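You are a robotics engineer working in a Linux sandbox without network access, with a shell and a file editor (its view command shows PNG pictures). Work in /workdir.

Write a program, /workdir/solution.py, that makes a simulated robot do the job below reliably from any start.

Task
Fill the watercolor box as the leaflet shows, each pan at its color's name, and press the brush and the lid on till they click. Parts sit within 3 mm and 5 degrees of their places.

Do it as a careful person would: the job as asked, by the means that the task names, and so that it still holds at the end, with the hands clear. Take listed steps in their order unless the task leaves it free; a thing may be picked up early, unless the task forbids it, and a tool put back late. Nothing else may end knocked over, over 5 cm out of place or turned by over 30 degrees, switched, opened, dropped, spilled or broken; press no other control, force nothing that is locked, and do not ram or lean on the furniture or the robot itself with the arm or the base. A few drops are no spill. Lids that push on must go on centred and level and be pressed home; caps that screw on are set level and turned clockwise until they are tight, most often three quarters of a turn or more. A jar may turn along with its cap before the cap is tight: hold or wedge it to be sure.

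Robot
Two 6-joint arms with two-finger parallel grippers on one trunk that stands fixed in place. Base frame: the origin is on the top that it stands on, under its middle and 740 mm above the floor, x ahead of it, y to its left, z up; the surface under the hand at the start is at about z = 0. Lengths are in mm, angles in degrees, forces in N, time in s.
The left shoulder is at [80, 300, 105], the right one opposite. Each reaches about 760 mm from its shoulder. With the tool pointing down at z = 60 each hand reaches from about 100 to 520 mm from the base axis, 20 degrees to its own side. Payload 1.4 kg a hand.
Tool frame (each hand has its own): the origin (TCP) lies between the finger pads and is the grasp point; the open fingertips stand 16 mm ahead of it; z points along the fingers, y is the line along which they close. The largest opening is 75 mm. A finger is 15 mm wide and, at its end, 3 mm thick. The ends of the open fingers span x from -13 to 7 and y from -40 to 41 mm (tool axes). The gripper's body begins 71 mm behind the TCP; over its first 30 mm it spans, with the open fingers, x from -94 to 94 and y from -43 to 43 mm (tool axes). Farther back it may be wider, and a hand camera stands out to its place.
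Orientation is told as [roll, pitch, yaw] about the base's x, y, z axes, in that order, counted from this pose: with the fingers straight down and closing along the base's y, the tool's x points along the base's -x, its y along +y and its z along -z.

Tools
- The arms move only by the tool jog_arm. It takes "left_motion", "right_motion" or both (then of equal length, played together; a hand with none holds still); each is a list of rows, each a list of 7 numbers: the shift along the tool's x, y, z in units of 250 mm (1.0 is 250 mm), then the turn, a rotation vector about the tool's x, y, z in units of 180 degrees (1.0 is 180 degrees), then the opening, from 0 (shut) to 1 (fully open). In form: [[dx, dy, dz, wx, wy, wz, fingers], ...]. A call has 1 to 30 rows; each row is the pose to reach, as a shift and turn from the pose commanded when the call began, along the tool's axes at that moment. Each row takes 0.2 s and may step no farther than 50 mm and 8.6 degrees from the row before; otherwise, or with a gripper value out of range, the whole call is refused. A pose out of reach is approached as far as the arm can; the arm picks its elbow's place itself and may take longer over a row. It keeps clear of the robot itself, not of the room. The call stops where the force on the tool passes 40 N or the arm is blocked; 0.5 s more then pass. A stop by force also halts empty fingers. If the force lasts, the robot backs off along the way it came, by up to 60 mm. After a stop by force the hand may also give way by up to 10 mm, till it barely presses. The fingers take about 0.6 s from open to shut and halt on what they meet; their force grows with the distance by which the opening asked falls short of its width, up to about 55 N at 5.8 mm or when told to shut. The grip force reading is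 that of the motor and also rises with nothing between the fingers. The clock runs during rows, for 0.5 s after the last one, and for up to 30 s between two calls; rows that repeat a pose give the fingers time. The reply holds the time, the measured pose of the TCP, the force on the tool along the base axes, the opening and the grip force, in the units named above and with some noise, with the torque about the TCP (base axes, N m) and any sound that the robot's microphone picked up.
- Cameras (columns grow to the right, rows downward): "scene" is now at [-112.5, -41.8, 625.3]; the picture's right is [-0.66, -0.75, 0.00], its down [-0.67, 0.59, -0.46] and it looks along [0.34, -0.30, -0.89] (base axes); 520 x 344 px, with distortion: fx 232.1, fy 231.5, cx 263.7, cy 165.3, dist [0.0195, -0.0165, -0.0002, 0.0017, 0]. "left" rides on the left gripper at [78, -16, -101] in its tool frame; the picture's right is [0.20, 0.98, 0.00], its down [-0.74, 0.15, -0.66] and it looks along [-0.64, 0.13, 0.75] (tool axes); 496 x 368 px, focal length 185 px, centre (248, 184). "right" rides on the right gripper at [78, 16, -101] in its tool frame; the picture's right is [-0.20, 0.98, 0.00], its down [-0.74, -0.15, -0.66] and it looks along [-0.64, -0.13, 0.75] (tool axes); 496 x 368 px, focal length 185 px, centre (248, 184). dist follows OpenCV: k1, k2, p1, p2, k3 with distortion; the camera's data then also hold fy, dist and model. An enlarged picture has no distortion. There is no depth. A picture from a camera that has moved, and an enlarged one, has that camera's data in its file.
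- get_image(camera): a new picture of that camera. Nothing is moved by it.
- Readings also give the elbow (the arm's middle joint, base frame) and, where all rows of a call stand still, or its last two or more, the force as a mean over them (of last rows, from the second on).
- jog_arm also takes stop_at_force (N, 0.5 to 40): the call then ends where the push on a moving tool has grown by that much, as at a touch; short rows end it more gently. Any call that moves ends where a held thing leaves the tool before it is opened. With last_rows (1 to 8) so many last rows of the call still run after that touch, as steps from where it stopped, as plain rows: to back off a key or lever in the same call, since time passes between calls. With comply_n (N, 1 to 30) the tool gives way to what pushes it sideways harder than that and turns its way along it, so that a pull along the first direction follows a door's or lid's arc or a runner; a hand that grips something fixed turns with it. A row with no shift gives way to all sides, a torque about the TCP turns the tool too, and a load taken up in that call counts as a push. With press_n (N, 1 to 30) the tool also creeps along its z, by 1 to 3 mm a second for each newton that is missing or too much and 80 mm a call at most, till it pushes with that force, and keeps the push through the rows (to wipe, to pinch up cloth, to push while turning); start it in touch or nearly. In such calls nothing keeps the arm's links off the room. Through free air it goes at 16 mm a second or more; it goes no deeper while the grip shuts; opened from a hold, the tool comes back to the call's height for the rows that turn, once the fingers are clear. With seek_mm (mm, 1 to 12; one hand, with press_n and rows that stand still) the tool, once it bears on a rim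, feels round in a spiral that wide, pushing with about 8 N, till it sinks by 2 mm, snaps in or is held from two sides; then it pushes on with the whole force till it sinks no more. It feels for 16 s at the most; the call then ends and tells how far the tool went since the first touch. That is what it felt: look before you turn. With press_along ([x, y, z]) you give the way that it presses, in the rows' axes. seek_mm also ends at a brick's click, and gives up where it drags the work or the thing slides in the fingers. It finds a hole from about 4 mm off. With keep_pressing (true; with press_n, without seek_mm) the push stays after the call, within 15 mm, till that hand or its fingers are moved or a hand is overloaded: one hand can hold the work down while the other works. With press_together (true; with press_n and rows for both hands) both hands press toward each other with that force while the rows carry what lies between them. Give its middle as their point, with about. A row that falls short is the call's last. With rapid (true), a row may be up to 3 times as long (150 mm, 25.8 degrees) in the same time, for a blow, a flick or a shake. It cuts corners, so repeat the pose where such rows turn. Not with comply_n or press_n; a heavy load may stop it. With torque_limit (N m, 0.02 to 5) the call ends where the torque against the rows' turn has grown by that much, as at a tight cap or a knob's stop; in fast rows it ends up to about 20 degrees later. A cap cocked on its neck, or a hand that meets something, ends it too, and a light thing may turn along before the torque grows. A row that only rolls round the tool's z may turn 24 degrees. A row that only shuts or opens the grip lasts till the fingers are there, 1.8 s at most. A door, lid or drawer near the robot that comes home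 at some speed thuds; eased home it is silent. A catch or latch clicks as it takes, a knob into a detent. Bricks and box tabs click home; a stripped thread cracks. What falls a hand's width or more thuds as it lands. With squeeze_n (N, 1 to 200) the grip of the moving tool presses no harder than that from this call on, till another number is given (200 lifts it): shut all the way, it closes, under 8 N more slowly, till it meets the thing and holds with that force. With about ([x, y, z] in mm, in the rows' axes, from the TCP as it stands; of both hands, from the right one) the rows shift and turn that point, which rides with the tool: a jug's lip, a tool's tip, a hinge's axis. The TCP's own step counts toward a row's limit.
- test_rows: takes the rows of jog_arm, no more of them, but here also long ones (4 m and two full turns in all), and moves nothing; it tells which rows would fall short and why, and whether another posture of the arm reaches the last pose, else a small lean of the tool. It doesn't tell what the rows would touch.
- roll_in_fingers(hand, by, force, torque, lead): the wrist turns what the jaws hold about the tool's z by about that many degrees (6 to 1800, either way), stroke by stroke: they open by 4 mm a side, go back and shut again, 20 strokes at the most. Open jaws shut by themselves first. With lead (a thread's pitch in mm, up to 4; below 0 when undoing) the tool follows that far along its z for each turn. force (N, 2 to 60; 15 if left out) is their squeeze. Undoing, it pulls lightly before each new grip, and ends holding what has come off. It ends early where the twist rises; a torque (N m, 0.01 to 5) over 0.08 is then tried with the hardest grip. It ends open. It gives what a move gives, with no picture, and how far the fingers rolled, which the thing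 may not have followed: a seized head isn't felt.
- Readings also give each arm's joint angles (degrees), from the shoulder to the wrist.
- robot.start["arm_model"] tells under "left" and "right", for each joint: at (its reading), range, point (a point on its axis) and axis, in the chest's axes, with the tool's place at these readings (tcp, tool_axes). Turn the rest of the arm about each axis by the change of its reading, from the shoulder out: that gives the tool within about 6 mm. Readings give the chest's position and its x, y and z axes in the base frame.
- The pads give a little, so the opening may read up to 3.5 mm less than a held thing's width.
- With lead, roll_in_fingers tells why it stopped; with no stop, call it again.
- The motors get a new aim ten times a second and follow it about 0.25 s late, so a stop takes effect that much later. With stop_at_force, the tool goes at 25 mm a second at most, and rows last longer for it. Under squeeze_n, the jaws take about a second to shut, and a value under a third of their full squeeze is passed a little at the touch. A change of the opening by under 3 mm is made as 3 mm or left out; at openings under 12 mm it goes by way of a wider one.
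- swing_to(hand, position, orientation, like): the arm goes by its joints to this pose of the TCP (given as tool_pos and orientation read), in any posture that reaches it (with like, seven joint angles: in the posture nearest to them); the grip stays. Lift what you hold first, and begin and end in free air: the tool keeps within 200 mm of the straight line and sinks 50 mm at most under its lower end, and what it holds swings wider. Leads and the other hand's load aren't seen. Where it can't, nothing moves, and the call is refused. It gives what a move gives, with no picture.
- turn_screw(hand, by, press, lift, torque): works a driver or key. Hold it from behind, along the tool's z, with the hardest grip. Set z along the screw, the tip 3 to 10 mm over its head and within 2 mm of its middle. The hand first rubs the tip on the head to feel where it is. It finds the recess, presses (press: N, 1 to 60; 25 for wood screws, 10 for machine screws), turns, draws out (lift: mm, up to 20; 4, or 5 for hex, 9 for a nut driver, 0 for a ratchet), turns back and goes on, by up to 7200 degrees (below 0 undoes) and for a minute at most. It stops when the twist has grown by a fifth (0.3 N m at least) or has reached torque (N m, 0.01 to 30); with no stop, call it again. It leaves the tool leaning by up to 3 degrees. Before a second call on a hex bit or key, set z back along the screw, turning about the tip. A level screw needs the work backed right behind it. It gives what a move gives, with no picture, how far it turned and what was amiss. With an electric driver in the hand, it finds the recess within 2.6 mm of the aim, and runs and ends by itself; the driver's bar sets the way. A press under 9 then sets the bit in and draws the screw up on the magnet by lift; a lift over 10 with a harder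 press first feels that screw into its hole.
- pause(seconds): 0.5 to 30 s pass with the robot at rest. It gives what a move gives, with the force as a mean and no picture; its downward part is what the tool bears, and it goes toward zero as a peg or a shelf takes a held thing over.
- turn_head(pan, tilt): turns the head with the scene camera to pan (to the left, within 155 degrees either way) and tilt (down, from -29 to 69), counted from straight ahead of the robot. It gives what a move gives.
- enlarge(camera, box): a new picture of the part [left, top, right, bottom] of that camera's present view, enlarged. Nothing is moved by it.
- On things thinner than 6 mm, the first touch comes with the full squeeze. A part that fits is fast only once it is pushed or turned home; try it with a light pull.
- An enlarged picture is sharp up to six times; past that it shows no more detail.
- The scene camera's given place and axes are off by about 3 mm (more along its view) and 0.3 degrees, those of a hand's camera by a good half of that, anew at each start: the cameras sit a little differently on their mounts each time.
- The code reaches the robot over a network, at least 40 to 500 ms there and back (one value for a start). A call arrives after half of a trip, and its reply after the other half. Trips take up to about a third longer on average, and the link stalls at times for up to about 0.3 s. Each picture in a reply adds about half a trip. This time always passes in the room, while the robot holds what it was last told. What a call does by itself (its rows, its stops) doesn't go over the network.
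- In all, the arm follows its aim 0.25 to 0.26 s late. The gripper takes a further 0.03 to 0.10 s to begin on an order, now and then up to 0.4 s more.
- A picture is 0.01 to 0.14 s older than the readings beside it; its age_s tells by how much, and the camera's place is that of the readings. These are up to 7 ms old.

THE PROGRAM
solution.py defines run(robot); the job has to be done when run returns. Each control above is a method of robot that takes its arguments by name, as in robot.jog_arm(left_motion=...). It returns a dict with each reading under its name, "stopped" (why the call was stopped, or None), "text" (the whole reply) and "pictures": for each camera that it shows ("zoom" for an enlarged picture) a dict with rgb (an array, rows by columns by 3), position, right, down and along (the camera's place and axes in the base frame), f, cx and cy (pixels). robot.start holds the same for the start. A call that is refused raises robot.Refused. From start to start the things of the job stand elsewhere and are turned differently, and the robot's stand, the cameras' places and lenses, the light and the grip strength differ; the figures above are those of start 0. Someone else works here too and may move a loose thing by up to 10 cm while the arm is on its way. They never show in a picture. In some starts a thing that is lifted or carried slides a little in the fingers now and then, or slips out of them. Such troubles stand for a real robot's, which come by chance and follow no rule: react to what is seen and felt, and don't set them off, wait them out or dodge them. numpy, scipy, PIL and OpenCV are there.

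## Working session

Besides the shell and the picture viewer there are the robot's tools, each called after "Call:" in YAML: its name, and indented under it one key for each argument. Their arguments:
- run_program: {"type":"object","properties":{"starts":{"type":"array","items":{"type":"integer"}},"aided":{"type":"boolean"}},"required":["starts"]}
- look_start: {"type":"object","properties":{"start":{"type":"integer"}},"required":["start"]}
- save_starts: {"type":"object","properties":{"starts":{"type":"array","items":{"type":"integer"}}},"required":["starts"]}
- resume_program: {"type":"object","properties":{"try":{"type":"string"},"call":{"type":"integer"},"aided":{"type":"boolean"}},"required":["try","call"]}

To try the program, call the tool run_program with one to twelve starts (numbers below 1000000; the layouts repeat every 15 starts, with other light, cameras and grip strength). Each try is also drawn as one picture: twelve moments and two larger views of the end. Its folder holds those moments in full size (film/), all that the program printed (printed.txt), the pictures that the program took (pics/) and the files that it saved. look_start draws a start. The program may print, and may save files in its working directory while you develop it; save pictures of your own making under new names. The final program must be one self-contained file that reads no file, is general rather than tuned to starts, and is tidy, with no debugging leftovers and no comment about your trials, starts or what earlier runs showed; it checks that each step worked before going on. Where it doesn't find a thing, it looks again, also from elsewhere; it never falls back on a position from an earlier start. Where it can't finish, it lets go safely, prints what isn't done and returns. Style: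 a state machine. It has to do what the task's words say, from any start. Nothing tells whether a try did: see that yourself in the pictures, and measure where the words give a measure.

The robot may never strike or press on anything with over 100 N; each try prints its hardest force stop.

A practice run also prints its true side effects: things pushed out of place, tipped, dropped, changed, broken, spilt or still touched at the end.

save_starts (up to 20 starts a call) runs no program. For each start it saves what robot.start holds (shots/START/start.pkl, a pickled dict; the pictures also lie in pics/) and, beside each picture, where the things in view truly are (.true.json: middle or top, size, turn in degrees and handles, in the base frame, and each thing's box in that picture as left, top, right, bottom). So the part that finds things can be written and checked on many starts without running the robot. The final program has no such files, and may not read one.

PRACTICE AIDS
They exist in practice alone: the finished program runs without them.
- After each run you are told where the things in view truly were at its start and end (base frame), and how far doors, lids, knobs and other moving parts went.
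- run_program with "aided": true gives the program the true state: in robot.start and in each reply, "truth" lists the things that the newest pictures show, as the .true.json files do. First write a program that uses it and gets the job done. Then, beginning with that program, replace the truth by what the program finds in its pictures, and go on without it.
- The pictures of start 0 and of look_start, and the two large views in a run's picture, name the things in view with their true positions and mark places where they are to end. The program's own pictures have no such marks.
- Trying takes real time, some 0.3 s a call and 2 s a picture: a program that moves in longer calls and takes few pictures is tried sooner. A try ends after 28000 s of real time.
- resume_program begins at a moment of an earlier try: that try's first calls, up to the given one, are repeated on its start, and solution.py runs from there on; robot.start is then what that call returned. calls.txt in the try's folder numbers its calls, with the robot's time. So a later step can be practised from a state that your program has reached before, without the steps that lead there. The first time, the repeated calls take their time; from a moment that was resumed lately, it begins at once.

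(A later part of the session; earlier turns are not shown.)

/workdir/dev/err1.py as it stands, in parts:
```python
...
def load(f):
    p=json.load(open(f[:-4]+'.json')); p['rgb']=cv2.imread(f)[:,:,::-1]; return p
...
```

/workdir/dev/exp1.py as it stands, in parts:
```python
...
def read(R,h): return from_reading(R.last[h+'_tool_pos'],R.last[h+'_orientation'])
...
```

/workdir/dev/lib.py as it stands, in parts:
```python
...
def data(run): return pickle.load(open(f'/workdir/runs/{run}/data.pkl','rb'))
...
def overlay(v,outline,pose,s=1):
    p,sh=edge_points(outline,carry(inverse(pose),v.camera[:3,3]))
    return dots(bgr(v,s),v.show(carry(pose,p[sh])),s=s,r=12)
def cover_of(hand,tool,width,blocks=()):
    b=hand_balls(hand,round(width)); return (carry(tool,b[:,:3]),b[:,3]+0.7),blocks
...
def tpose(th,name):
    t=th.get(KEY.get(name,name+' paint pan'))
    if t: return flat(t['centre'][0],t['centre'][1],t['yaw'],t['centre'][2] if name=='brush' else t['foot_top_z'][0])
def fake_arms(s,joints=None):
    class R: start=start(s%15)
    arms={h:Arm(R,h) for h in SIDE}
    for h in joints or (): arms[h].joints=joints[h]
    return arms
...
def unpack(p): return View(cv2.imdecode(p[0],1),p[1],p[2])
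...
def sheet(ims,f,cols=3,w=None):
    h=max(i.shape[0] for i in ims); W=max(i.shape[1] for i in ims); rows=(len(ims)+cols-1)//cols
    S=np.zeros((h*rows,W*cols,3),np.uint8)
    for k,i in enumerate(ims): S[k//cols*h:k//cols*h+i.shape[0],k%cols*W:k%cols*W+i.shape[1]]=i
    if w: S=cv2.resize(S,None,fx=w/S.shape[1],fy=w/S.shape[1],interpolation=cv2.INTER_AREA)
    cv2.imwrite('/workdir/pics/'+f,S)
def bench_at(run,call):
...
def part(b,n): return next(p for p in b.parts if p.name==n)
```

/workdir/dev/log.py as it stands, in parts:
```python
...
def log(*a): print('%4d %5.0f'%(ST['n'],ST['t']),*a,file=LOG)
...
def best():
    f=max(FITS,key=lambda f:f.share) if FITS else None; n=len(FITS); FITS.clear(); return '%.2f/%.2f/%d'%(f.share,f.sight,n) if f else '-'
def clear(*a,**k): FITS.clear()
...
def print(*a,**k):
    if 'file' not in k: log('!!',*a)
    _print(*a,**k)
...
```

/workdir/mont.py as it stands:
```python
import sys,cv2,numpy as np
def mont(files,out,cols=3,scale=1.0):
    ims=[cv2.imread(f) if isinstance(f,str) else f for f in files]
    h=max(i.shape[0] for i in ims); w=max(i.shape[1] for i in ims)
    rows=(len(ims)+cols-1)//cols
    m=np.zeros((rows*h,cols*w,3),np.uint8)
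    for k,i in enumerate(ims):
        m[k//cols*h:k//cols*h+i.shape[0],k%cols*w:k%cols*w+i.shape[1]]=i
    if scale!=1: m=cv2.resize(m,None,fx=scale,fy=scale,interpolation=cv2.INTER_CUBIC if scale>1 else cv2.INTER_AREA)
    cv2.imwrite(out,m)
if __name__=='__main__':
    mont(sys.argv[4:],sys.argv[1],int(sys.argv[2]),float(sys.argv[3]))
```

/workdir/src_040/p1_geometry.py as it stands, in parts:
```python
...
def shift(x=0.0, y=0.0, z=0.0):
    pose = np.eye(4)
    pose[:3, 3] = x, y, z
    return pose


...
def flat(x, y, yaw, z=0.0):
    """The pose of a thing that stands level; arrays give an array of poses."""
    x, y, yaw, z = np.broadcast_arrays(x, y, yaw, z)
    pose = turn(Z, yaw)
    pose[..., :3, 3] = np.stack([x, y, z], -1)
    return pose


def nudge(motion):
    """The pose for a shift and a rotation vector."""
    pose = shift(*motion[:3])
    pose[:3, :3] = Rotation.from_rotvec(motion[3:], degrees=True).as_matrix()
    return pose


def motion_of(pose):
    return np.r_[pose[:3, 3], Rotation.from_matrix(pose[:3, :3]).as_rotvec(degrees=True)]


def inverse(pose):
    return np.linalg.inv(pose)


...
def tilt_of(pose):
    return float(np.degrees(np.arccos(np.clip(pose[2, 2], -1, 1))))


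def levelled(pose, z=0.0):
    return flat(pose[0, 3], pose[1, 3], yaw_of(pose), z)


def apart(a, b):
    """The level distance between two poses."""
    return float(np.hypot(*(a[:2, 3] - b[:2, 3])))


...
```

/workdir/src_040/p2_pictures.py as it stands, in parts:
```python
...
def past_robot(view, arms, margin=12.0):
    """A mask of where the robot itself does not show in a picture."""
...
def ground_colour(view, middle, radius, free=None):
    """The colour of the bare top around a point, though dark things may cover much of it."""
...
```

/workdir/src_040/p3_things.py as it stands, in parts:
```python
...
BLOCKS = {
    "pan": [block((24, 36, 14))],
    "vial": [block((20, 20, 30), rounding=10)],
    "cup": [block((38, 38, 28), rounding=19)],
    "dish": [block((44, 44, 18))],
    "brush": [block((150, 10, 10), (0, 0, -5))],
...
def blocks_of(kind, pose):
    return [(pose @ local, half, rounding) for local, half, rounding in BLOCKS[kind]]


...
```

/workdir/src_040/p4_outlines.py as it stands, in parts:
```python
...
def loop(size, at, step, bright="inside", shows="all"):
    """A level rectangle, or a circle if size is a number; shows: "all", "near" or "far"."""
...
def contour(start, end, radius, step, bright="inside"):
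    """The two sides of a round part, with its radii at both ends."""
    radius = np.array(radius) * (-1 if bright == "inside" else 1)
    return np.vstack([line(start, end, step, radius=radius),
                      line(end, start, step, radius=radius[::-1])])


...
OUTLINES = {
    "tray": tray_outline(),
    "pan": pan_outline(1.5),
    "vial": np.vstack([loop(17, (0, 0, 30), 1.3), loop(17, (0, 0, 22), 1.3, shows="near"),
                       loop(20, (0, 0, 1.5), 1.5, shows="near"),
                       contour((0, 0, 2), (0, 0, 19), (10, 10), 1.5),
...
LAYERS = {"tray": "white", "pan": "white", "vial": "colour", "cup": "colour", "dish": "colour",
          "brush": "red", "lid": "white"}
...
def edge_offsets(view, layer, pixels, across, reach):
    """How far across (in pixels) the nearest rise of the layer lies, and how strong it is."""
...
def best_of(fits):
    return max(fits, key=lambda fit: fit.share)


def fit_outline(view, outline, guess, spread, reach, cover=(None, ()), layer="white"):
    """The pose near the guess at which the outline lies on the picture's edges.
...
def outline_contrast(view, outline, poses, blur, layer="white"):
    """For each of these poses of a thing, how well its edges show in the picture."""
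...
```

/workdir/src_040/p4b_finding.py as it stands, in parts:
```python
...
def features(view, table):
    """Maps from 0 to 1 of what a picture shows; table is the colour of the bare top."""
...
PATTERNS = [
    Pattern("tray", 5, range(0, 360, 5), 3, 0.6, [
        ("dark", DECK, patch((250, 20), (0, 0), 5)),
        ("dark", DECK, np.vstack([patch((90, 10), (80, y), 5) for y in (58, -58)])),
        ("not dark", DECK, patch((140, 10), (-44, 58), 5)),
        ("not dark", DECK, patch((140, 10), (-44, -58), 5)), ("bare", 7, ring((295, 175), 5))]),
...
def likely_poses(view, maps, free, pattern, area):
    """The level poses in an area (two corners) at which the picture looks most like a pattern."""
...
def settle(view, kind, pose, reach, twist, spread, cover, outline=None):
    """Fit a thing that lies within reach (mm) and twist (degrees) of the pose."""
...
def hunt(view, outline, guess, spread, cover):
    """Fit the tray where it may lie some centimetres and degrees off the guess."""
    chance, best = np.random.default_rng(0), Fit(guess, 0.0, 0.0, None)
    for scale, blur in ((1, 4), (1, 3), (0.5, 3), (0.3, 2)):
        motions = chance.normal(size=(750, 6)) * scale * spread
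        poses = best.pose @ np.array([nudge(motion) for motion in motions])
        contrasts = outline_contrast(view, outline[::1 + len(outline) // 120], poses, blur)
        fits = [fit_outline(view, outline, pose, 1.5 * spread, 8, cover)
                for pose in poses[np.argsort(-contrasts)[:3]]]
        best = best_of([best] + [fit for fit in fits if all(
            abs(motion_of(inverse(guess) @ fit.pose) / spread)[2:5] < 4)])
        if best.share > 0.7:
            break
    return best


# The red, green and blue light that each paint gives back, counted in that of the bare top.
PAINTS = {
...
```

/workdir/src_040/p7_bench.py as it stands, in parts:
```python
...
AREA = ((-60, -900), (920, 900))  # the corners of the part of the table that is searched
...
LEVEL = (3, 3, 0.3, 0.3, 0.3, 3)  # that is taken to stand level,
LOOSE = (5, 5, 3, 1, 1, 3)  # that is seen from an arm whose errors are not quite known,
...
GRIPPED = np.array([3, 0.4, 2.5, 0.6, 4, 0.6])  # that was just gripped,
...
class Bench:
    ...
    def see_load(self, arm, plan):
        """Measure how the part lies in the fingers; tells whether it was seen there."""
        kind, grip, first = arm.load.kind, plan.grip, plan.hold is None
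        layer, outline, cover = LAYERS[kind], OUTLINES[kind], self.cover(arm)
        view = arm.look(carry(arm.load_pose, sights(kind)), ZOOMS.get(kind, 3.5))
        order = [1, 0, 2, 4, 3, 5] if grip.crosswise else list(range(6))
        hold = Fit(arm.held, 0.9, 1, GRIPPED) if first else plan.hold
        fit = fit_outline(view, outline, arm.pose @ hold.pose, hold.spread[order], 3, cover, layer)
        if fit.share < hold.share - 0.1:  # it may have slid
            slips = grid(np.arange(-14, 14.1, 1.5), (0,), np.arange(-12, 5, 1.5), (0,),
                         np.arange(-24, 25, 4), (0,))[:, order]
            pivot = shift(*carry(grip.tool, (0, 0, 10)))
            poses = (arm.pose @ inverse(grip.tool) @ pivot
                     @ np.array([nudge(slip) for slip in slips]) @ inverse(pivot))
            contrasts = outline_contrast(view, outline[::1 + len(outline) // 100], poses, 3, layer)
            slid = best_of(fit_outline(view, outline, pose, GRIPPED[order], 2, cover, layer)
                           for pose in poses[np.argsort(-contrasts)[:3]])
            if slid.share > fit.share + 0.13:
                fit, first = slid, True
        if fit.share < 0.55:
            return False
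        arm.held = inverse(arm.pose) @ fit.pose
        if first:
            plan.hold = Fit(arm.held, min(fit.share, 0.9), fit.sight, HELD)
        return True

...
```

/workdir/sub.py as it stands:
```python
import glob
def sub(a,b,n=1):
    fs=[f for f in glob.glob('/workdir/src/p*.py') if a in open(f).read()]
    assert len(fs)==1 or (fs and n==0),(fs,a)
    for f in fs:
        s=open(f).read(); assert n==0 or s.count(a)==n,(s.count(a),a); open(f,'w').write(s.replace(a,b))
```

```bash
cd /workdir; cat > e1.py <<'EOF'
from sub import sub
sub('''        """The picture with even noise: all of its "colour", or one channel for "white" or "red"."""
''','''        """The picture with even noise: all of its "colour", or one channel that a thing needs."""
''')
sub('''            image = {"colour": roots, "red": red - green,
                     "white": np.minimum(np.minimum(red, green), blue)}[kind]
''','''            white = np.minimum(np.minimum(red, green), blue)
            image = {"colour": roots, "red": red - green, "white": white,
                     "amber": white + AMB * np.maximum(red - green, 0)}[kind]
''')
sub('''    "vial": np.vstack([loop(17, (0, 0, 30), 1.3), loop(17, (0, 0, 22), 1.3, shows="near"),
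                       loop(20, (0, 0, 1.5), 1.5, shows="near"),
                       contour((0, 0, 2), (0, 0, 19), (10, 10), 1.5),
                       contour((0, 0, 23), (0, 0, 29), (8.5, 8.5), 1.5)]),
''','''    "vial": np.vstack([loop(17, (0, 0, 30), 1.3, "outside"),
                       loop(17, (0, 0, 22), 1.3, "outside", "near"),
                       loop(20, (0, 0, 1.5), 1.5, shows="near"),
                       contour((0, 0, 2), (0, 0, 19), (10, 10), 1.5),
                       contour((0, 0, 23), (0, 0, 29), (8.5, 8.5), 1.5, "outside")]),
''')
sub('class View:','AMB = 3.5\n\n\nclass View:')
EOF
PYTHONPATH=. python3 e1.py; cd dev; cat > v3.py <<'EOF'
from lib import *
import re
items=[]
for f in sorted(glob.glob('/workdir/runs/0[34][17]_*/log.txt')):
    run=f.split('/')[-2]; L=open(f).read().splitlines(); name=None; D={d[0]:d for d in data(run) if d[1]!='scene'}
    for l in L:
        m=re.match(r'\s*(\d+)\s+\d+ ([A-Z_]+) (\w*)',l)
        if m: state,name=m.group(2),m.group(3)
        if name=='vial' and re.match(r'\s*\d+\s+\d+\s+(load|see|seated) ',l):
            c=int(l.split()[0]); items.append((run,c,l.split()[2],l,D[c]))
pickle.dump(items,open('vial_items.pkl','wb')); print(len(items))
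EOF
python3 v3.py; cat > v4.py <<'EOF'
from lib import *
items=pickle.load(open('vial_items.pkl','rb')); first={}
for run,c,what,l,d in items:
    if what!='load': continue
    v=unpack(d[2]); cov=cover_of(d[1],d[3],d[4]); first.setdefault(run,d[5]); g=d[3]@first[run]; out=''
    for layer,a in (('colour',0),('amber',2.5),('amber',3.5),('amber',5)):
        AMB=a; v.layers.clear()
        f=fit_outline(v,OUTLINES['vial'],g,GRIPPED,3,cov,layer); m=motion_of(inverse(g)@f.pose); out+=' | %.2f %5.1f %5.1f %5.1f %5.1f'%(f.share,*m[:3],np.hypot(*m[3:5]))
    print(run[1:],c,out)
EOF
python3 v4.py | awk 'NR%2==1'
```

```text
120
37_start24 290  | 0.70   2.1   0.3  -0.8   7.6 | 0.76   1.6  -0.1   1.5   1.0 | 0.76   1.6  -0.1   1.5   1.0 | 0.76   1.6  -0.1   1.5   1.0
37_start24 298  | 0.94   0.8  -0.1   2.1   0.3 | 0.72   0.8  -0.1   2.0   0.1 | 0.72   0.8  -0.1   2.0   0.1 | 0.72   0.8  -0.1   2.0   0.1
37_start29 280  | 0.79  -1.0   0.0   2.2   0.3 | 0.64  -0.6  -0.0   1.9   0.4 | 0.64  -0.6  -0.0   1.9   0.4 | 0.64  -0.6  -0.0   1.9   0.4
37_start29 288  | 0.97  -1.1  -0.0   2.3   0.4 | 0.69  -1.0  -0.0   2.0   0.6 | 0.69  -1.0  -0.0   2.0   0.6 | 0.69  -1.0  -0.0   2.0   0.6
37_start32 321  | 0.99  -0.3  -0.0   0.5   0.3 | 0.87  -0.8   0.0   0.7   0.6 | 0.87  -0.8   0.0   0.7   0.6 | 0.87  -0.8   0.0   0.7   0.6
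37_start32 329  | 0.95  -0.8   0.1   0.8   0.5 | 0.75  -1.1   0.0   0.8   1.2 | 0.75  -1.1   0.0   0.8   1.2 | 0.75  -1.1   0.0   0.8   1.2
37_start33 274  | 0.63   3.2  -0.3  -1.3   7.0 | 0.82  -0.6  -0.3  -1.2   1.2 | 0.82  -0.6  -0.3  -1.2   1.2 | 0.82  -0.6  -0.3  -1.2   1.2
37_start33 282  | 0.70   2.4  -0.3   0.4   7.3 | 0.95  -1.4  -0.2   0.1   1.0 | 0.95  -1.4  -0.2   0.1   1.0 | 0.95  -1.4  -0.2   0.1   1.0
37_start33 295  | 0.47   1.4  -0.4   1.8   6.4 | 0.82  -1.1  -0.2  -0.6   1.3 | 0.82  -1.1  -0.2  -0.6   1.3 | 0.82  -1.1  -0.2  -0.6   1.3
37_start35 381  | 0.92   1.8   0.1   0.3   0.3 | 0.81   1.9   0.1   0.1   0.9 | 0.81   1.9   0.1   0.1   0.9 | 0.81   1.9   0.1   0.1   0.9
37_start35 389  | 0.64   3.1  -0.1  -0.3   9.8 | 0.81   1.6  -0.0   0.3   1.2 | 0.81   1.6  -0.0   0.3   1.2 | 0.81   1.6  -0.0   0.3   1.2
37_start35 400  | 0.67   3.3  -0.1  -0.7   9.7 | 0.86   1.5  -0.0   0.4   1.1 | 0.86   1.5  -0.0   0.4   1.1 | 0.86   1.5  -0.0   0.4   1.1
37_start35 409  | 0.96   1.5  -0.0   0.7   0.4 | 0.90   1.5  -0.1   0.6   0.8 | 0.90   1.5  -0.1   0.6   0.8 | 0.90   1.5  -0.1   0.6   0.8
37_start37 294  | 0.91   0.7  -0.1  -0.2   0.2 | 0.93   1.0  -0.1  -0.6   0.2 | 0.93   1.0  -0.1  -0.6   0.2 | 0.93   1.0  -0.1  -0.6   0.2
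37_start37 302  | 0.93   0.3   0.0   0.3   0.2 | 0.85   0.3   0.0   0.0   0.6 | 0.85   0.3   0.0   0.0   0.6 | 0.85   0.3   0.0   0.0   0.6
37_start38 281  | 0.51   2.1   0.3  -1.3   7.4 | 0.73   0.9  -0.1   1.9   0.3 | 0.73   0.9  -0.1   1.9   0.3 | 0.73   0.9  -0.1   1.9   0.3
37_start38 289  | 0.83  -3.6   0.3   3.8   6.5 | 0.73   0.2  -0.1   2.1   0.9 | 0.73   0.2  -0.1   2.1   0.9 | 0.73   0.2  -0.1   2.1   0.9
37_start43 369  | 0.85  -3.4   0.1   0.1   2.5 | 0.66  -1.7   0.2   0.8   0.3 | 0.66  -1.7   0.2   0.8   0.3 | 0.66  -1.7   0.2   0.8   0.3
37_start43 377  | 0.73  -4.1  -0.1   0.2   3.9 | 0.52  -0.4   0.3  -0.2   2.6 | 0.52  -0.4   0.3  -0.2   2.6 | 0.52  -0.4   0.3  -0.2   2.6
41_start21 301  | 0.86   0.4   0.1  -0.7   0.2 | 0.79   0.8  -0.0  -0.9   0.3 | 0.79   0.8  -0.0  -0.9   0.3 | 0.79   0.8  -0.0  -0.9   0.3
41_start21 309  | 0.96   0.3   0.1  -0.6   0.2 | 0.76   0.0   0.2  -0.7   1.1 | 0.76   0.0   0.2  -0.7   1.1 | 0.76   0.0   0.2  -0.7   1.1
41_start26 287  | 0.93   0.4  -0.0   0.4   0.3 | 0.84   0.3  -0.1   0.3   0.6 | 0.84   0.3  -0.1   0.3   0.6 | 0.84   0.3  -0.1   0.3   0.6
41_start26 296  | 0.93   0.3   0.0   0.4   0.5 | 0.75   0.3   0.0   0.2   0.8 | 0.75   0.3   0.0   0.2   0.8 | 0.75   0.3   0.0   0.2   0.8
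41_start30 307  | 0.94   1.2  -0.1  -0.4   0.7 | 0.54   1.7  -0.1  -0.3   0.3 | 0.54   1.7  -0.1  -0.3   0.3 | 0.54   1.7  -0.1  -0.3   0.3
41_start30 315  | 0.94   1.3  -0.0  -0.2   0.6 | 0.73   1.0  -0.1   1.0   0.4 | 0.73   1.0  -0.1   1.0   0.4 | 0.73   1.0  -0.1   1.0   0.4
41_start31 488  | 0.88  -1.0  -0.0   0.4   0.6 | 0.53  -1.2   0.2  -0.1   1.5 | 0.53  -1.2   0.2  -0.1   1.5 | 0.53  -1.2   0.2  -0.1   1.5
41_start31 496  | 0.96  -0.8  -0.0   0.5   0.4 | 0.49  -1.1   0.0   1.3   0.6 | 0.49  -1.1   0.0   1.3   0.6 | 0.49  -1.1   0.0   1.3   0.6
41_start34 334  | 0.90  -0.5  -0.1   0.0   0.3 | 0.61  -0.2  -0.1  -0.3   0.3 | 0.61  -0.2  -0.1  -0.3   0.3 | 0.61  -0.2  -0.1  -0.3   0.3
41_start34 342  | 0.92  -1.0  -0.1   0.5   0.1 | 0.73  -0.8  -0.1  -0.1   0.8 | 0.73  -0.8  -0.1  -0.1   0.8 | 0.73  -0.8  -0.1  -0.1   0.8
41_start40 404  | 0.94   0.5  -0.1  -0.4   0.2 | 0.60   1.1  -0.1  -1.3   0.3 | 0.60   1.1  -0.1  -1.3   0.3 | 0.60   1.1  -0.1  -1.3   0.3
41_start40 412  | 0.98   0.4   0.0  -0.1   0.1 | 0.63   0.6  -0.0  -1.0   0.7 | 0.63   0.6  -0.0  -1.0   0.7 | 0.63   0.6  -0.0  -1.0   0.7
41_start42 359  | 0.90  -1.0  -0.1   1.8   0.3 | 0.76  -0.3  -0.3   1.2   0.4 | 0.76  -0.3  -0.3   1.2   0.4 | 0.76  -0.3  -0.3   1.2   0.4
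41_start42 367  | 0.98  -1.2  -0.1   1.8   0.4 | 0.71  -1.2  -0.1   1.6   1.0 | 0.71  -1.2  -0.1   1.6   1.0 | 0.71  -1.2  -0.1   1.6   1.0
41_start44 309  | 0.76   3.3  -0.2  -0.1   7.8 | 0.80  -0.3  -0.1   0.1   0.5 | 0.80  -0.3  -0.1   0.1   0.5 | 0.80  -0.3  -0.1   0.1   0.5
41_start44 317  | 0.75   3.3  -0.2  -0.2   7.5 | 0.70  -0.8  -0.1   0.1   0.7 | 0.70  -0.8  -0.1   0.1   0.7 | 0.70  -0.8  -0.1   0.1   0.7
41_start48 326  | 0.66   4.8  -0.2  -1.5   6.8 | 0.83   0.6  -0.1  -0.8   1.1 | 0.83   0.6  -0.1  -0.8   1.1 | 0.83   0.6  -0.1  -0.8   1.1
41_start48 335  | 0.91   0.5  -0.1  -0.3   0.5 | 0.90   0.6  -0.1  -0.8   1.3 | 0.90   0.6  -0.1  -0.8   1.3 | 0.90   0.6  -0.1  -0.8   1.3
41_start50 369  | 0.76   3.9   0.3   0.2   7.7 | 0.84  -0.1   0.1   0.5   0.3 | 0.84  -0.1   0.1   0.5   0.3 | 0.84  -0.1   0.1   0.5   0.3
41_start50 378  | 0.78   3.7   0.3   0.5   7.9 | 0.78  -0.4  -0.0   0.6   0.7 | 0.78  -0.4  -0.0   0.6   0.7 | 0.78  -0.4  -0.0   0.6   0.7
```

```bash
cd /workdir; cat > e1.py <<'EOF'
from sub import sub
sub('''        offsets, strengths = edge_offsets(view, layer, pixels, across, window)
''','''        # Amber tells the glass from its label, but shows the cap less well than all colours do.
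        fine = "colour" if layer == "amber" and span < 1.2 else layer
        offsets, strengths = edge_offsets(view, fine, pixels, across, window)
''')
sub('"vial": "colour"','"vial": "amber"')
EOF
PYTHONPATH=. python3 e1.py; cd dev; cat > v4.py <<'EOF'
from lib import *
import lib
items=pickle.load(open('vial_items.pkl','rb')); first={}; R=[]
for run,c,what,l,d in items:
    if what!='load': continue
    v=unpack(d[2]); cov=cover_of(d[1],d[3],d[4]); first.setdefault(run,d[5]); g=d[3]@first[run]; out=''; r=[]
    for layer,a in (('colour',0),('amber',2.5),('amber',3.5),('amber',5),('amber',8)):
        lib.AMB=a; v.layers.clear()
        f=fit_outline(v,OUTLINES['vial'],g,GRIPPED,3,cov,layer); m=motion_of(inverse(g)@f.pose); out+=' | %.2f %5.1f %5.1f %5.1f'%(f.share,m[0],m[2],np.hypot(*m[3:5])); r.append((f.share,np.hypot(*m[3:5])))
    R.append(r)
    if min(x[0] for x in r[1:])<0.8 or max(x[1] for x in r[1:])>1.5: print(run[1:],c,out)
R=np.array(R); print(R.mean(0).T,R.min(0).T,R.max(0).T)
EOF
python3 v4.py; ls t*.py; sed -n 1,40p t5.py
```

```text
37_start29 280  | 0.79  -1.0   2.2   0.3 | 0.79  -1.0   2.2   0.3 | 0.79  -1.0   2.2   0.3 | 0.79  -1.0   2.2   0.3 | 0.79  -1.0   2.2   0.3
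37_start29 297  | 0.77   0.9   1.8   3.4 | 0.82   1.0   1.8   3.6 | 0.82   1.0   1.8   3.5 | 0.79   0.9   1.8   3.4 | 0.79   0.9   1.8   3.3
37_start32 338  | 0.77  -0.4   0.6   0.3 | 0.77  -0.4   0.6   0.3 | 0.76  -0.4   0.6   0.3 | 0.76  -0.4   0.6   0.3 | 0.76  -0.4   0.6   0.3
37_start33 295  | 0.47   1.4   1.8   6.4 | 0.74  -1.8   1.2   0.4 | 0.73  -1.8   1.1   0.5 | 0.72  -1.8   1.1   0.5 | 0.73  -1.8   1.2   0.4
37_start33 304  | 0.75   3.1  -1.0   6.9 | 0.73   3.1  -1.0   6.8 | 0.82   0.5  -0.7   1.8 | 0.82   0.5  -0.7   1.8 | 0.82   0.5  -0.7   1.7
37_start37 311  | 0.78   2.7  -0.6   3.7 | 0.76   5.0  -0.8   8.1 | 0.80   2.7  -0.6   3.7 | 0.78   2.7  -0.6   3.7 | 0.78   2.7  -0.6   3.7
37_start38 298  | 0.81   2.9   1.3   3.6 | 0.73   4.7   1.1   7.1 | 0.82   2.8   1.3   3.5 | 0.82   2.8   1.3   3.5 | 0.82   2.8   1.3   3.5
37_start43 369  | 0.85  -3.4   0.1   2.5 | 0.77  -4.2   0.0   4.0 | 0.83  -2.2   0.1   0.2 | 0.83  -2.2   0.2   0.2 | 0.83  -2.2   0.1   0.2
37_start43 373  | 0.72  -3.6   0.2   2.9 | 0.75  -3.9   0.2   3.4 | 0.75  -2.5   0.2   0.8 | 0.79  -2.1   0.3   0.1 | 0.76  -2.1   0.3   0.1
37_start43 377  | 0.73  -4.1   0.2   3.9 | 0.66  -4.7   0.5   5.1 | 0.77  -2.8   0.5   1.4 | 0.76  -2.4   0.5   0.5 | 0.75  -2.2   0.5   0.2
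37_start43 384  | 0.80  -3.2   0.2   2.1 | 0.75  -3.6   0.2   2.9 | 0.77  -2.9   0.1   1.6 | 0.76  -2.4   0.2   0.5 | 0.75  -2.0   0.2   0.1
41_start21 318  | 0.76   3.3  -1.4   4.9 | 0.76   3.3  -1.4   4.9 | 0.76   3.3  -1.4   4.9 | 0.76   3.3  -1.4   4.9 | 0.74   3.3  -1.4   4.9
41_start26 305  | 0.84   2.6  -0.5   3.1 | 0.85   2.6  -0.5   3.1 | 0.84   2.6  -0.5   3.1 | 0.84   2.6  -0.5   3.1 | 0.84   2.6  -0.5   3.1
41_start34 351  | 0.89   1.4  -0.5   3.2 | 0.87   1.4  -0.5   3.2 | 0.89   1.4  -0.5   3.2 | 0.89   1.4  -0.5   3.2 | 0.87   1.3  -0.5   3.2
41_start40 415  | 0.81   1.8  -0.1   2.8 | 0.82   1.9  -0.2   2.9 | 0.82   1.9  -0.2   2.9 | 0.83   1.9  -0.2   2.9 | 0.82   1.9  -0.2   2.9
41_start42 374  | 0.81   1.9   1.5   5.5 | 0.78   2.0   1.6   5.8 | 0.81   1.9   1.5   5.5 | 0.82   1.9   1.5   5.4 | 0.81   1.9   1.5   5.4
41_start44 326  | 0.70   2.8  -0.3   6.3 | 0.73   3.2  -0.3   7.2 | 0.68   2.8  -0.3   6.4 | 0.70   2.7  -0.3   6.2 | 0.69   2.7  -0.3   6.2
41_start48 338  | 0.65   4.0   0.3   7.4 | 0.81   0.2   0.4   0.3 | 0.80   0.2   0.3   0.3 | 0.81   0.2   0.3   0.3 | 0.81   0.2   0.3   0.3
[[0.82 0.89 0.89 0.89 0.89]
 [3.38 1.19 0.86 0.83 0.81]] [[0.47 0.66 0.68 0.7  0.69]
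 [0.05 0.04 0.05 0.04 0.05]] [[0.99 0.99 0.99 0.99 0.99]
 [9.89 8.07 6.38 6.16 6.17]]
t.py
t2.py
t3.py
t4.py
t5.py
t6.py
t7.py
t8.py
t9.py
from feas import *
def bench_of(s):
    parts,tray,L,arms=layout(s)
    class R: start=start(s)
    B=Bench(R); B.leaflet.pose=L; B.put(B.tray,tray)
    for p,q in zip(B.parts,parts): B.put(p,levelled(q.pose,17 if p.kind=='brush' else 0))
    for a in B.arms: a.joints=PARKED.copy()
    return B
if __name__=='__main__':
  for s in (1,2,4,6,7,10):
    B=bench_of(s); lid=B.parts[-1]
    for p in B.parts[:-1]: p.done=True
    B.put(B.tray,B.tray.pose); t0=time.time()
    p=plan_to_draw_in(B,None)
    print(s,'tray',B.tray.pose[:2,3],round(yaw_of(B.tray.pose)),p and (p.arm.hand,round(p.cost,1),p.spot[:2,3],round(180-tilt_of(p.grip.tool))),'%.0fs'%(time.time()-t0))
    if p: B.put(B.tray,p.spot)
    for k in range(7):
        t0=time.time(); t=plan_to_pull(B,lid)
        if not t: print('   none','%.0fs'%(time.time()-t0)); break
        print('   lid',lid.pose[:2,3],'way',t.way,f'{t.arm.hand} c{t.cost:.1f} at {carry(inverse(lid.pose)@t.tool,(0,0,16))} lean {180-tilt_of(t.tool):.0f} q {t.arm.posture_for(t.tool).round()}','%.0fs'%(time.time()-t0))
        t.rows(); c=shift(*t.tool[:2,3])
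        B.put(lid,shift(*t.way*.9)@c@turn(Z,0)@inverse(c)@lid.pose)
        c={}
        for a in B.arms:
            room=B.room(a,lid); c[a.hand]=best_plan(a,'lid',grip_costs(room,'lid',lid.pose,12,1),grip_costs(room,'lid',B.tray.pose@lid.seat,4,.3))
        if min(p.cost for p in c.values())<np.inf: print('   ok',lid.pose[:2,3],{h:(round(p.cost,1),round(180-tilt_of(p.grip.tool))) for h,p in c.items()}); break
```

```bash
cd /workdir; cat > e1.py <<'EOF'
from sub import sub
sub('AMB = 3.5\n\n\nclass View:','class View:')
sub('white + AMB * np','white + 5 * np')
EOF
PYTHONPATH=. python3 e1.py; cd dev; cat > v5.py <<'EOF'
from lib import *
import lib
from multiprocessing import Pool
def one(run):
    s=int(run.split('start')[1]); out=run
    for ov in [d for d in data(run) if d[1]=='scene'][:2]:
        v=unpack(ov[2]); arms=list(fake_arms(s,ov[3]).values()); free=past_robot(v,arms); t=tpose(ov[4],'vial')
        if t is None: continue
        table=ground_colour(v,(300,0),240,free); maps=features(v,table); pat=[p for p in PATTERNS if p.kind=='vial'][0]
        poses=likely_poses(v,maps,free,pat,AREA)
        for layer in('colour','amber'):
            lib.LAYERS['vial']=layer
            F=[settle(v,'vial',p,12,0,LEVEL,(None,())) for p in poses]
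            good=[f.share for f in F if apart(f.pose,t)<15]; bad=[f.share for f in F if apart(f.pose,t)>=15]
            out+=' | %s %.2f %.2f'%(layer[0],max(good+[0]),max(bad+[0]))
    return out
if __name__=='__main__':
    cv2.setNumThreads(1)
    runs=[f.split('/')[-2] for f in sorted(glob.glob('/workdir/runs/0[34][17]_*/log.txt'))]
    for o in Pool(4).map(one,runs): print(o)
    items=pickle.load(open('vial_items.pkl','rb'))
    for run,c,what,l,d in items:
        if what!='see': continue
        v=unpack(d[2]); cov=cover_of(d[1],d[3],d[4]); t=d[6]['vial']; out=''
        for layer in('colour','amber'):
            lib.LAYERS['vial']=layer
            f=settle(v,'vial',levelled(t),12,0,LOOSE,cov); out+=' | %.2f %s'%(f.share,(f.pose-t)[:3,3].round(1))
        print(run,c,out)
EOF
nproc; python3 v5.py
```

```text
2
031_start7 | c 0.75 0.48 | a 0.75 0.39
037_start24 | c 0.93 0.60 | a 0.93 0.54 | c 0.90 0.60 | a 0.89 0.56
037_start29 | c 0.87 0.55 | a 0.85 0.45 | c 0.86 0.57 | a 0.87 0.54
037_start32 | c 0.86 0.49 | a 0.88 0.43 | c 0.88 0.66 | a 0.87 0.42
037_start33 | c 0.64 0.32 | a 0.66 0.24 | c 0.64 0.50 | a 0.59 0.51
037_start35 | c 0.00 0.55 | a 0.00 0.39 | c 0.92 0.56 | a 0.93 0.39
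037_start37 | c 0.93 0.60 | a 0.93 0.59 | c 0.93 0.60 | a 0.93 0.59
037_start38 | c 0.00 0.50 | a 0.00 0.38 | c 0.86 0.63 | a 0.86 0.59
037_start43 | c 0.89 0.51 | a 0.86 0.50 | c 0.88 0.64 | a 0.85 0.58
041_start21 | c 0.79 0.57 | a 0.75 0.50 | c 0.79 0.59 | a 0.80 0.49
041_start26 | c 0.00 0.50 | a 0.00 0.43 | c 0.85 0.56 | a 0.85 0.54
041_start30 | c 0.85 0.57 | a 0.84 0.39 | c 0.83 0.65 | a 0.83 0.61
041_start31 | c 0.00 0.49 | a 0.00 0.32 | c 0.91 0.47 | a 0.91 0.28
041_start34 | c 0.96 0.52 | a 0.94 0.51 | c 0.96 0.50 | a 0.95 0.52
041_start40 | c 0.79 0.33 | a 0.79 0.23 | c 0.81 0.37 | a 0.82 0.29
041_start42 | c 0.81 0.59 | a 0.82 0.49 | c 0.81 0.38 | a 0.81 0.25
041_start44 | c 0.88 0.60 | a 0.89 0.51 | c 0.85 0.67 | a 0.85 0.56
041_start48 | c 0.70 0.60 | a 0.71 0.54 | c 0.74 0.63 | a 0.72 0.53
041_start50 | c 0.00 0.66 | a 0.00 0.43 | c 0.82 0.57 | a 0.82 0.65
037_start24 286  | 0.95 [-5.4 -1.1  1.1] | 0.96 [-5.4 -1.1  1.1]
037_start29 276  | 0.93 [-1.7  5.6  0.7] | 0.93 [-1.7  5.6  0.7]
037_start32 317  | 0.89 [-6.3 -4.1  0.1] | 0.89 [-6.3 -4.1  0.2]
037_start33 271  | 0.81 [ 1.6  2.  -1.9] | 0.83 [ 1.5  1.9 -1.9]
037_start35 377  | 0.94 [ 4.4 -0.3  0.4] | 0.95 [ 4.4 -0.3  0.4]
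037_start37 291  | 0.96 [ 9.3  2.  -0.6] | 0.96 [ 9.3  2.  -0.6]
037_start38 277  | 0.98 [1.6 1.9 0.7] | 0.98 [1.6 1.9 0.8]
037_start43 365  | 0.90 [-0.3  2.3  2.5] | 0.92 [-0.4  2.4  2.6]
041_start21 297  | 0.95 [-9.3 -1.3 -0.5] | 0.94 [-9.3 -1.3 -0.5]
041_start26 283  | 0.92 [-2.3  2.7 -0.5] | 0.92 [-2.3  2.7 -0.4]
041_start30 303  | 0.96 [-4.5  4.3  5.1] | 0.96 [-4.6  4.3  5.1]
041_start31 484  | 0.84 [-5.2  5.6  1.3] | 0.89 [-5.3  5.7  1.5]
041_start34 322  | 1.00 [-2.8  0.3  0.3] | 0.97 [-2.8  0.3  0.3]
041_start34 323  | 0.94 [-3.2 -0.1 -0.4] | 0.93 [-3.3 -0.1 -0.5]
041_start34 328  | 0.93 [-1.3 -1.5 -1. ] | 0.93 [-1.3 -1.5 -1. ]
041_start40 400  | 0.98 [-2.   1.9 -0.4] | 0.98 [-2.   1.9 -0.4]
041_start42 355  | 0.88 [ 1.9 -4.9  1. ] | 0.87 [ 2.  -4.9  1. ]
041_start44 305  | 0.96 [-0.   0.6  0.6] | 0.96 [-0.   0.6  0.6]
041_start48 321  | 0.83 [-2.1  3.7 -1.4] | 0.80 [-2.1  3.9 -1.5]
041_start50 365  | 0.94 [1.5 0.7 0.3] | 0.92 [1.5 0.7 0.3]
041_start50 546  | 0.00 [-12.  12.  -5.] | 0.00 [-12.  12.  -5.]
041_start50 547  | 0.00 [-12.  12.  -5.] | 0.00 [-12.  12.  -5.]
```

```bash
cd /workdir; grep -l -E "do not hold|does not show in the fingers" runs/*/log.txt | tr '\n' ' '; echo; for f in $(grep -l -E "do not hold|does not show in the fingers" runs/*/log.txt); do echo "== $f"; grep -B5 -A0 -E "do not hold|does not show in the fingers" $f | cut -c1-150 | head -14; done | head -120
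```

```text
runs/019_start1/log.txt runs/025_start10/log.txt 
== runs/019_start1/log.txt
 556  1508   go left True [-59.  48.  50.  60.   2.   1.]
 557  1508   see True 1.00/1.00/2 (323,-153,0.0|28) (323,-157,0.6|28) true [327.0, -157.0, 7.0] yaw 27.0 tilt 0 z [0.0, 14.0]
 557  1508 GRASP purple left
 561  1514   load True 1.00/0.74/1 [ 0.  -1.6 -0.3 -0.1  0.1  0. ] w 22.8
 562  1516    STOP stopped in row 4 (left hand): the held thing left the tool; the commanded pose is now the measured one
 562  1516 !! purple: the fingers do not hold it
== runs/025_start10/log.txt
 390   527   plan right cost 5.5 w 44 lean 25 tip [ 0.   0.  10.3] spot None
 390   527 REACH dish right
 391   533   go right True [73. 48. 49. 60.  6. 12.]
 392   533   see True 0.98/0.97/2 (193,229,0.0|64) (194,231,-0.1|64) true [197.0, 232.0, 9.0] yaw 154.0 tilt 0 z [0.0, 18.0]
 392   533 GRASP dish right
 395   539 !! dish: the fingers do not hold it
```

```bash
cd /workdir; sed -n 1,62p src/p1_geometry.py; cat sub.py
```

```text
"""Fill the watercolor box as its leaflet shows, and close it.

The head camera finds the things. The hand cameras then measure each part and the tray from
close by; these looks also calibrate the arms, whose readings are some degrees off. A state
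machine takes one part after the other through find, plan, pick, place and check.

Lengths are in mm and angles in degrees. A pose is a 4 x 4 matrix. The frame of a thing has its
origin under its middle, on the surface that it stands on, and z upward.
"""
import functools
import itertools
import re
from dataclasses import dataclass, field

import cv2
import numpy as np
from scipy.optimize import least_squares
from scipy.sparse.csgraph import dijkstra
from scipy.spatial import ConvexHull, KDTree
from scipy.spatial.distance import cdist
from scipy.spatial.transform import Rotation

# ---------------------------------------------------------------------------------------------
# Poses
# ---------------------------------------------------------------------------------------------

X, Y, Z = 0, 1, 2
DOWN = np.diag([-1.0, 1.0, -1.0, 1.0])  # the tool with its fingers straight down


def shift(x=0.0, y=0.0, z=0.0):
    pose = np.eye(4)
    pose[:3, 3] = x, y, z
    return pose


def turn(axis, degrees):
    """The turn about a coordinate axis; an array of angles gives an array of poses."""
    angle = np.radians(degrees)
    pose = np.zeros(np.shape(angle) + (4, 4))
    i, j = (axis + 1) % 3, (axis + 2) % 3
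    pose[..., axis, axis] = pose[..., 3, 3] = 1
    pose[..., i, i] = pose[..., j, j] = np.cos(angle)
    pose[..., j, i] = np.sin(angle)
    pose[..., i, j] = -np.sin(angle)
    return pose


def flat(x, y, yaw, z=0.0):
    """The pose of a thing that stands level; arrays give an array of poses."""
    x, y, yaw, z = np.broadcast_arrays(x, y, yaw, z)
    pose = turn(Z, yaw)
    pose[..., :3, 3] = np.stack([x, y, z], -1)
    return pose


def nudge(motion):
    """The pose for a shift and a rotation vector."""
    pose = shift(*motion[:3])
    pose[:3, :3] = Rotation.from_rotvec(motion[3:], degrees=True).as_matrix()
    return pose

import glob
def sub(a,b,n=1):
    fs=[f for f in glob.glob('/workdir/src/p*.py') if a in open(f).read()]
    assert len(fs)==1 or (fs and n==0),(fs,a)
    for f in fs:
        s=open(f).read(); assert n==0 or s.count(a)==n,(s.count(a),a); open(f,'w').write(s.replace(a,b))
```

```bash
cd /workdir; cat > e1.py <<'EOF'
from sub import sub
sub('''    """The pose for a shift and a rotation vector."""
    pose = shift(*motion[:3])
    pose[:3, :3] = Rotation.from_rotvec(motion[3:], degrees=True).as_matrix()
    return pose
''','''    """The pose for a shift and a rotation vector; rows of these give an array of poses."""
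    motion = np.array(motion, float)
    pose = np.tile(np.eye(4), motion.shape[:-1] + (1, 1))
    pose[..., :3, :3] = Rotation.from_rotvec(motion[..., 3:], degrees=True).as_matrix()
    pose[..., :3, 3] = motion[..., :3]
    return pose
''')
sub('''        motions = chance.normal(size=(750, 6)) * scale * spread
        poses = best.pose @ np.array([nudge(motion) for motion in motions])
''','''        poses = best.pose @ nudge(chance.normal(size=(750, 6)) * scale * spread)
''')
sub('''            poses = (arm.pose @ inverse(grip.tool) @ pivot
                     @ np.array([nudge(slip) for slip in slips]) @ inverse(pivot))
''','''            poses = arm.pose @ inverse(grip.tool) @ pivot @ nudge(slips) @ inverse(pivot)
''')
sub('''# The red, green and blue light that each paint''','''def rummage(view, kind, guess, cover, taken):
    """Fit a part that lies in any way near a guess, but not at the points that are taken."""
    outline, layer, chance = OUTLINES[kind], LAYERS[kind], np.random.default_rng(0)
    scale, middle = view.focal / np.linalg.norm((view.camera - guess)[:3, 3]), BLOCKS[kind][0][0]
    poses = (guess @ middle)[None]
    for count, spread, blur in STAGES:
        motions = chance.normal(size=(count, 6)) * spread * chance.uniform(0.1, 1, (count, 1))
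        poses = (poses[:, None] @ nudge(motions)).reshape(-1, 4, 4)
        poses = poses[cdist(poses[:, :3, 3], taken).min(1) > 15]
        contrasts = outline_contrast(view, outline[::1 + len(outline) // 60],
                                     poses @ inverse(middle), blur * scale, layer)
        poses = poses[np.argsort(-contrasts)[:KEEP]]
    return best_of(fit_outline(view, outline, pose @ inverse(middle), (3, 3, 3, 8, 8, 8), 2, cover,
                               layer) for pose in poses[:30:3])


STAGES = ((30000, (20, 20, 8, 35, 35, 60), 1.2), (200, (4, 4, 4, 14, 14, 10), 1.0),
          (100, (2, 2, 4, 8, 8, 6), 0.6))
KEEP = 60


# The red, green and blue light that each paint''')
EOF
PYTHONPATH=. python3 e1.py; cd dev; cat > v6.py <<'EOF'
from lib import *
import lib
cases=[('041_start31',152,'purple',0),('041_start31',154,'purple',0),('041_start31',155,'purple',0),('041_start31',259,'purple',0),('041_start31',563,'cup',1),('041_start31',566,'cup',1),('041_start30',356,'dish',1),('041_start48',342,'vial',1),('041_start48',345,'vial',1),('041_start50',391,'vial',1),('041_start50',394,'vial',1),('041_start50',None,'brown',1)]
ims=[]; rng=np.random.default_rng(1)
for run,c,name,ontray in cases:
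    if c is None: c=[int(l.split()[0]) for l in open(f'/workdir/runs/{run}/log.txt') if 'seated' in l][5]
    d=[d for d in data(run) if d[0]==c and d[1]!='scene'][0]; v=unpack(d[2]); name=[k for k in d[6] if k!='tray'][0]; kind=name if name in BLOCKS else 'pan'
    S=pickle.load(open(f'/workdir/runs/{run}/states.pkl','rb')); k=max(k for k in S if k<c); b=bench_at(run,k); p=part(b,name)
    g=b.tray.pose@p.seat if ontray else flat(340,120,60)
    cov=cover_of(d[1],d[3],d[4],blocks_of('tray',b.tray.pose)[:1]); taken=[q.middle for q in b.parts if q is not p and q.pose is not None]
    out=''; t0=time.time()
    for i in range(4):
        gg=g@flat(*(rng.normal(size=3)*(5,5,12)*(i>0)))
        f=rummage(v,kind,gg,cov,taken); out+=' | %.2f %.2f %s t%.0f'%(f.share,f.sight,(f.pose-g)[:3,3].round(0),tilt_of(f.pose))
        if i==0: ims.append(overlay(v,OUTLINES[kind],f.pose))
    print(run,c,name,out,'%.1fs'%((time.time()-t0)/4))
sheet(ims,'v1.png',4,1500)
EOF
python3 v6.py
```

```text
041_start31 152 purple  | 0.93 1.00 [2. 1. 7.] t43 | 1.00 1.00 [1. 1. 7.] t43 | 1.00 1.00 [ 0. 29. -0.] t0 | 1.00 1.00 [ 0. 29. -0.] t0 1.1s
041_start31 154 purple  | 1.00 1.00 [1. 2. 6.] t41 | 1.00 1.00 [-0.  2.  7.] t41 | 1.00 1.00 [1. 2. 7.] t45 | 1.00 1.00 [0. 2. 7.] t42 1.1s
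041_start31 155 purple  | 1.00 1.00 [1. 2. 6.] t40 | 1.00 1.00 [-0.  2.  7.] t41 | 1.00 1.00 [0. 2. 7.] t42 | 1.00 1.00 [0. 2. 7.] t43 1.1s
041_start31 259 purple  | 0.76 1.00 [ 3. -1.  6.] t43 | 0.65 0.96 [-3. 16. -1.] t40 | 0.72 1.00 [-0. 26. -2.] t15 | 0.61 0.97 [-2. 14. -1.] t51 1.0s
041_start31 563 cup  | 0.93 0.87 [ 1. -3.  4.] t11 | 0.94 0.86 [ 1. -3.  3.] t12 | 0.93 0.87 [ 0. -3.  4.] t11 | 0.93 0.88 [ 0. -3.  4.] t11 1.3s
041_start31 566 cup  | 0.93 0.85 [ 2. -1.  3.] t12 | 0.92 0.87 [ 1. -0.  3.] t12 | 0.93 0.85 [ 2. -1.  3.] t12 | 0.94 0.86 [ 1. -1.  3.] t12 1.1s
041_start30 356 dish  | 1.00 0.86 [2. 2. 3.] t9 | 1.00 0.86 [2. 2. 3.] t9 | 1.00 0.86 [2. 1. 3.] t9 | 1.00 0.86 [2. 1. 3.] t9 1.1s
041_start48 342 vial  | 0.72 1.00 [ 2. -9. 11.] t57 | 0.68 1.00 [ 2. -8.  9.] t56 | 0.72 1.00 [ 2. -9. 11.] t57 | 0.76 1.00 [ 2. -9. 10.] t57 1.0s
041_start48 345 vial  | 0.68 1.00 [ 1. -7. 15.] t61 | 0.54 1.00 [ -1. -10.  20.] t96 | 0.37 0.95 [ 1. 10.  4.] t24 | 0.66 1.00 [ 0. -7. 15.] t61 1.0s
041_start50 391 vial  | 0.70 0.88 [-2.  5. 11.] t49 | 0.71 0.88 [-2.  5. 11.] t49 | 0.71 0.87 [-2.  5. 11.] t50 | 0.64 0.88 [-2.  5. 11.] t49 1.0s
041_start50 394 vial  | 0.70 1.00 [-2.  6.  8.] t67 | 0.67 1.00 [-5.  7. 15.] t72 | 0.94 1.00 [-2.  5.  9.] t63 | 0.91 1.00 [-2.  6. 10.] t63 1.0s
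041_start50 284 brown  | 1.00 0.99 [-2. -1. -1.] t1 | 1.00 0.99 [-2. -1. -1.] t1 | 1.00 0.99 [-2. -1. -0.] t1 | 1.00 0.99 [-2. -1. -1.] t1 0.8s
```

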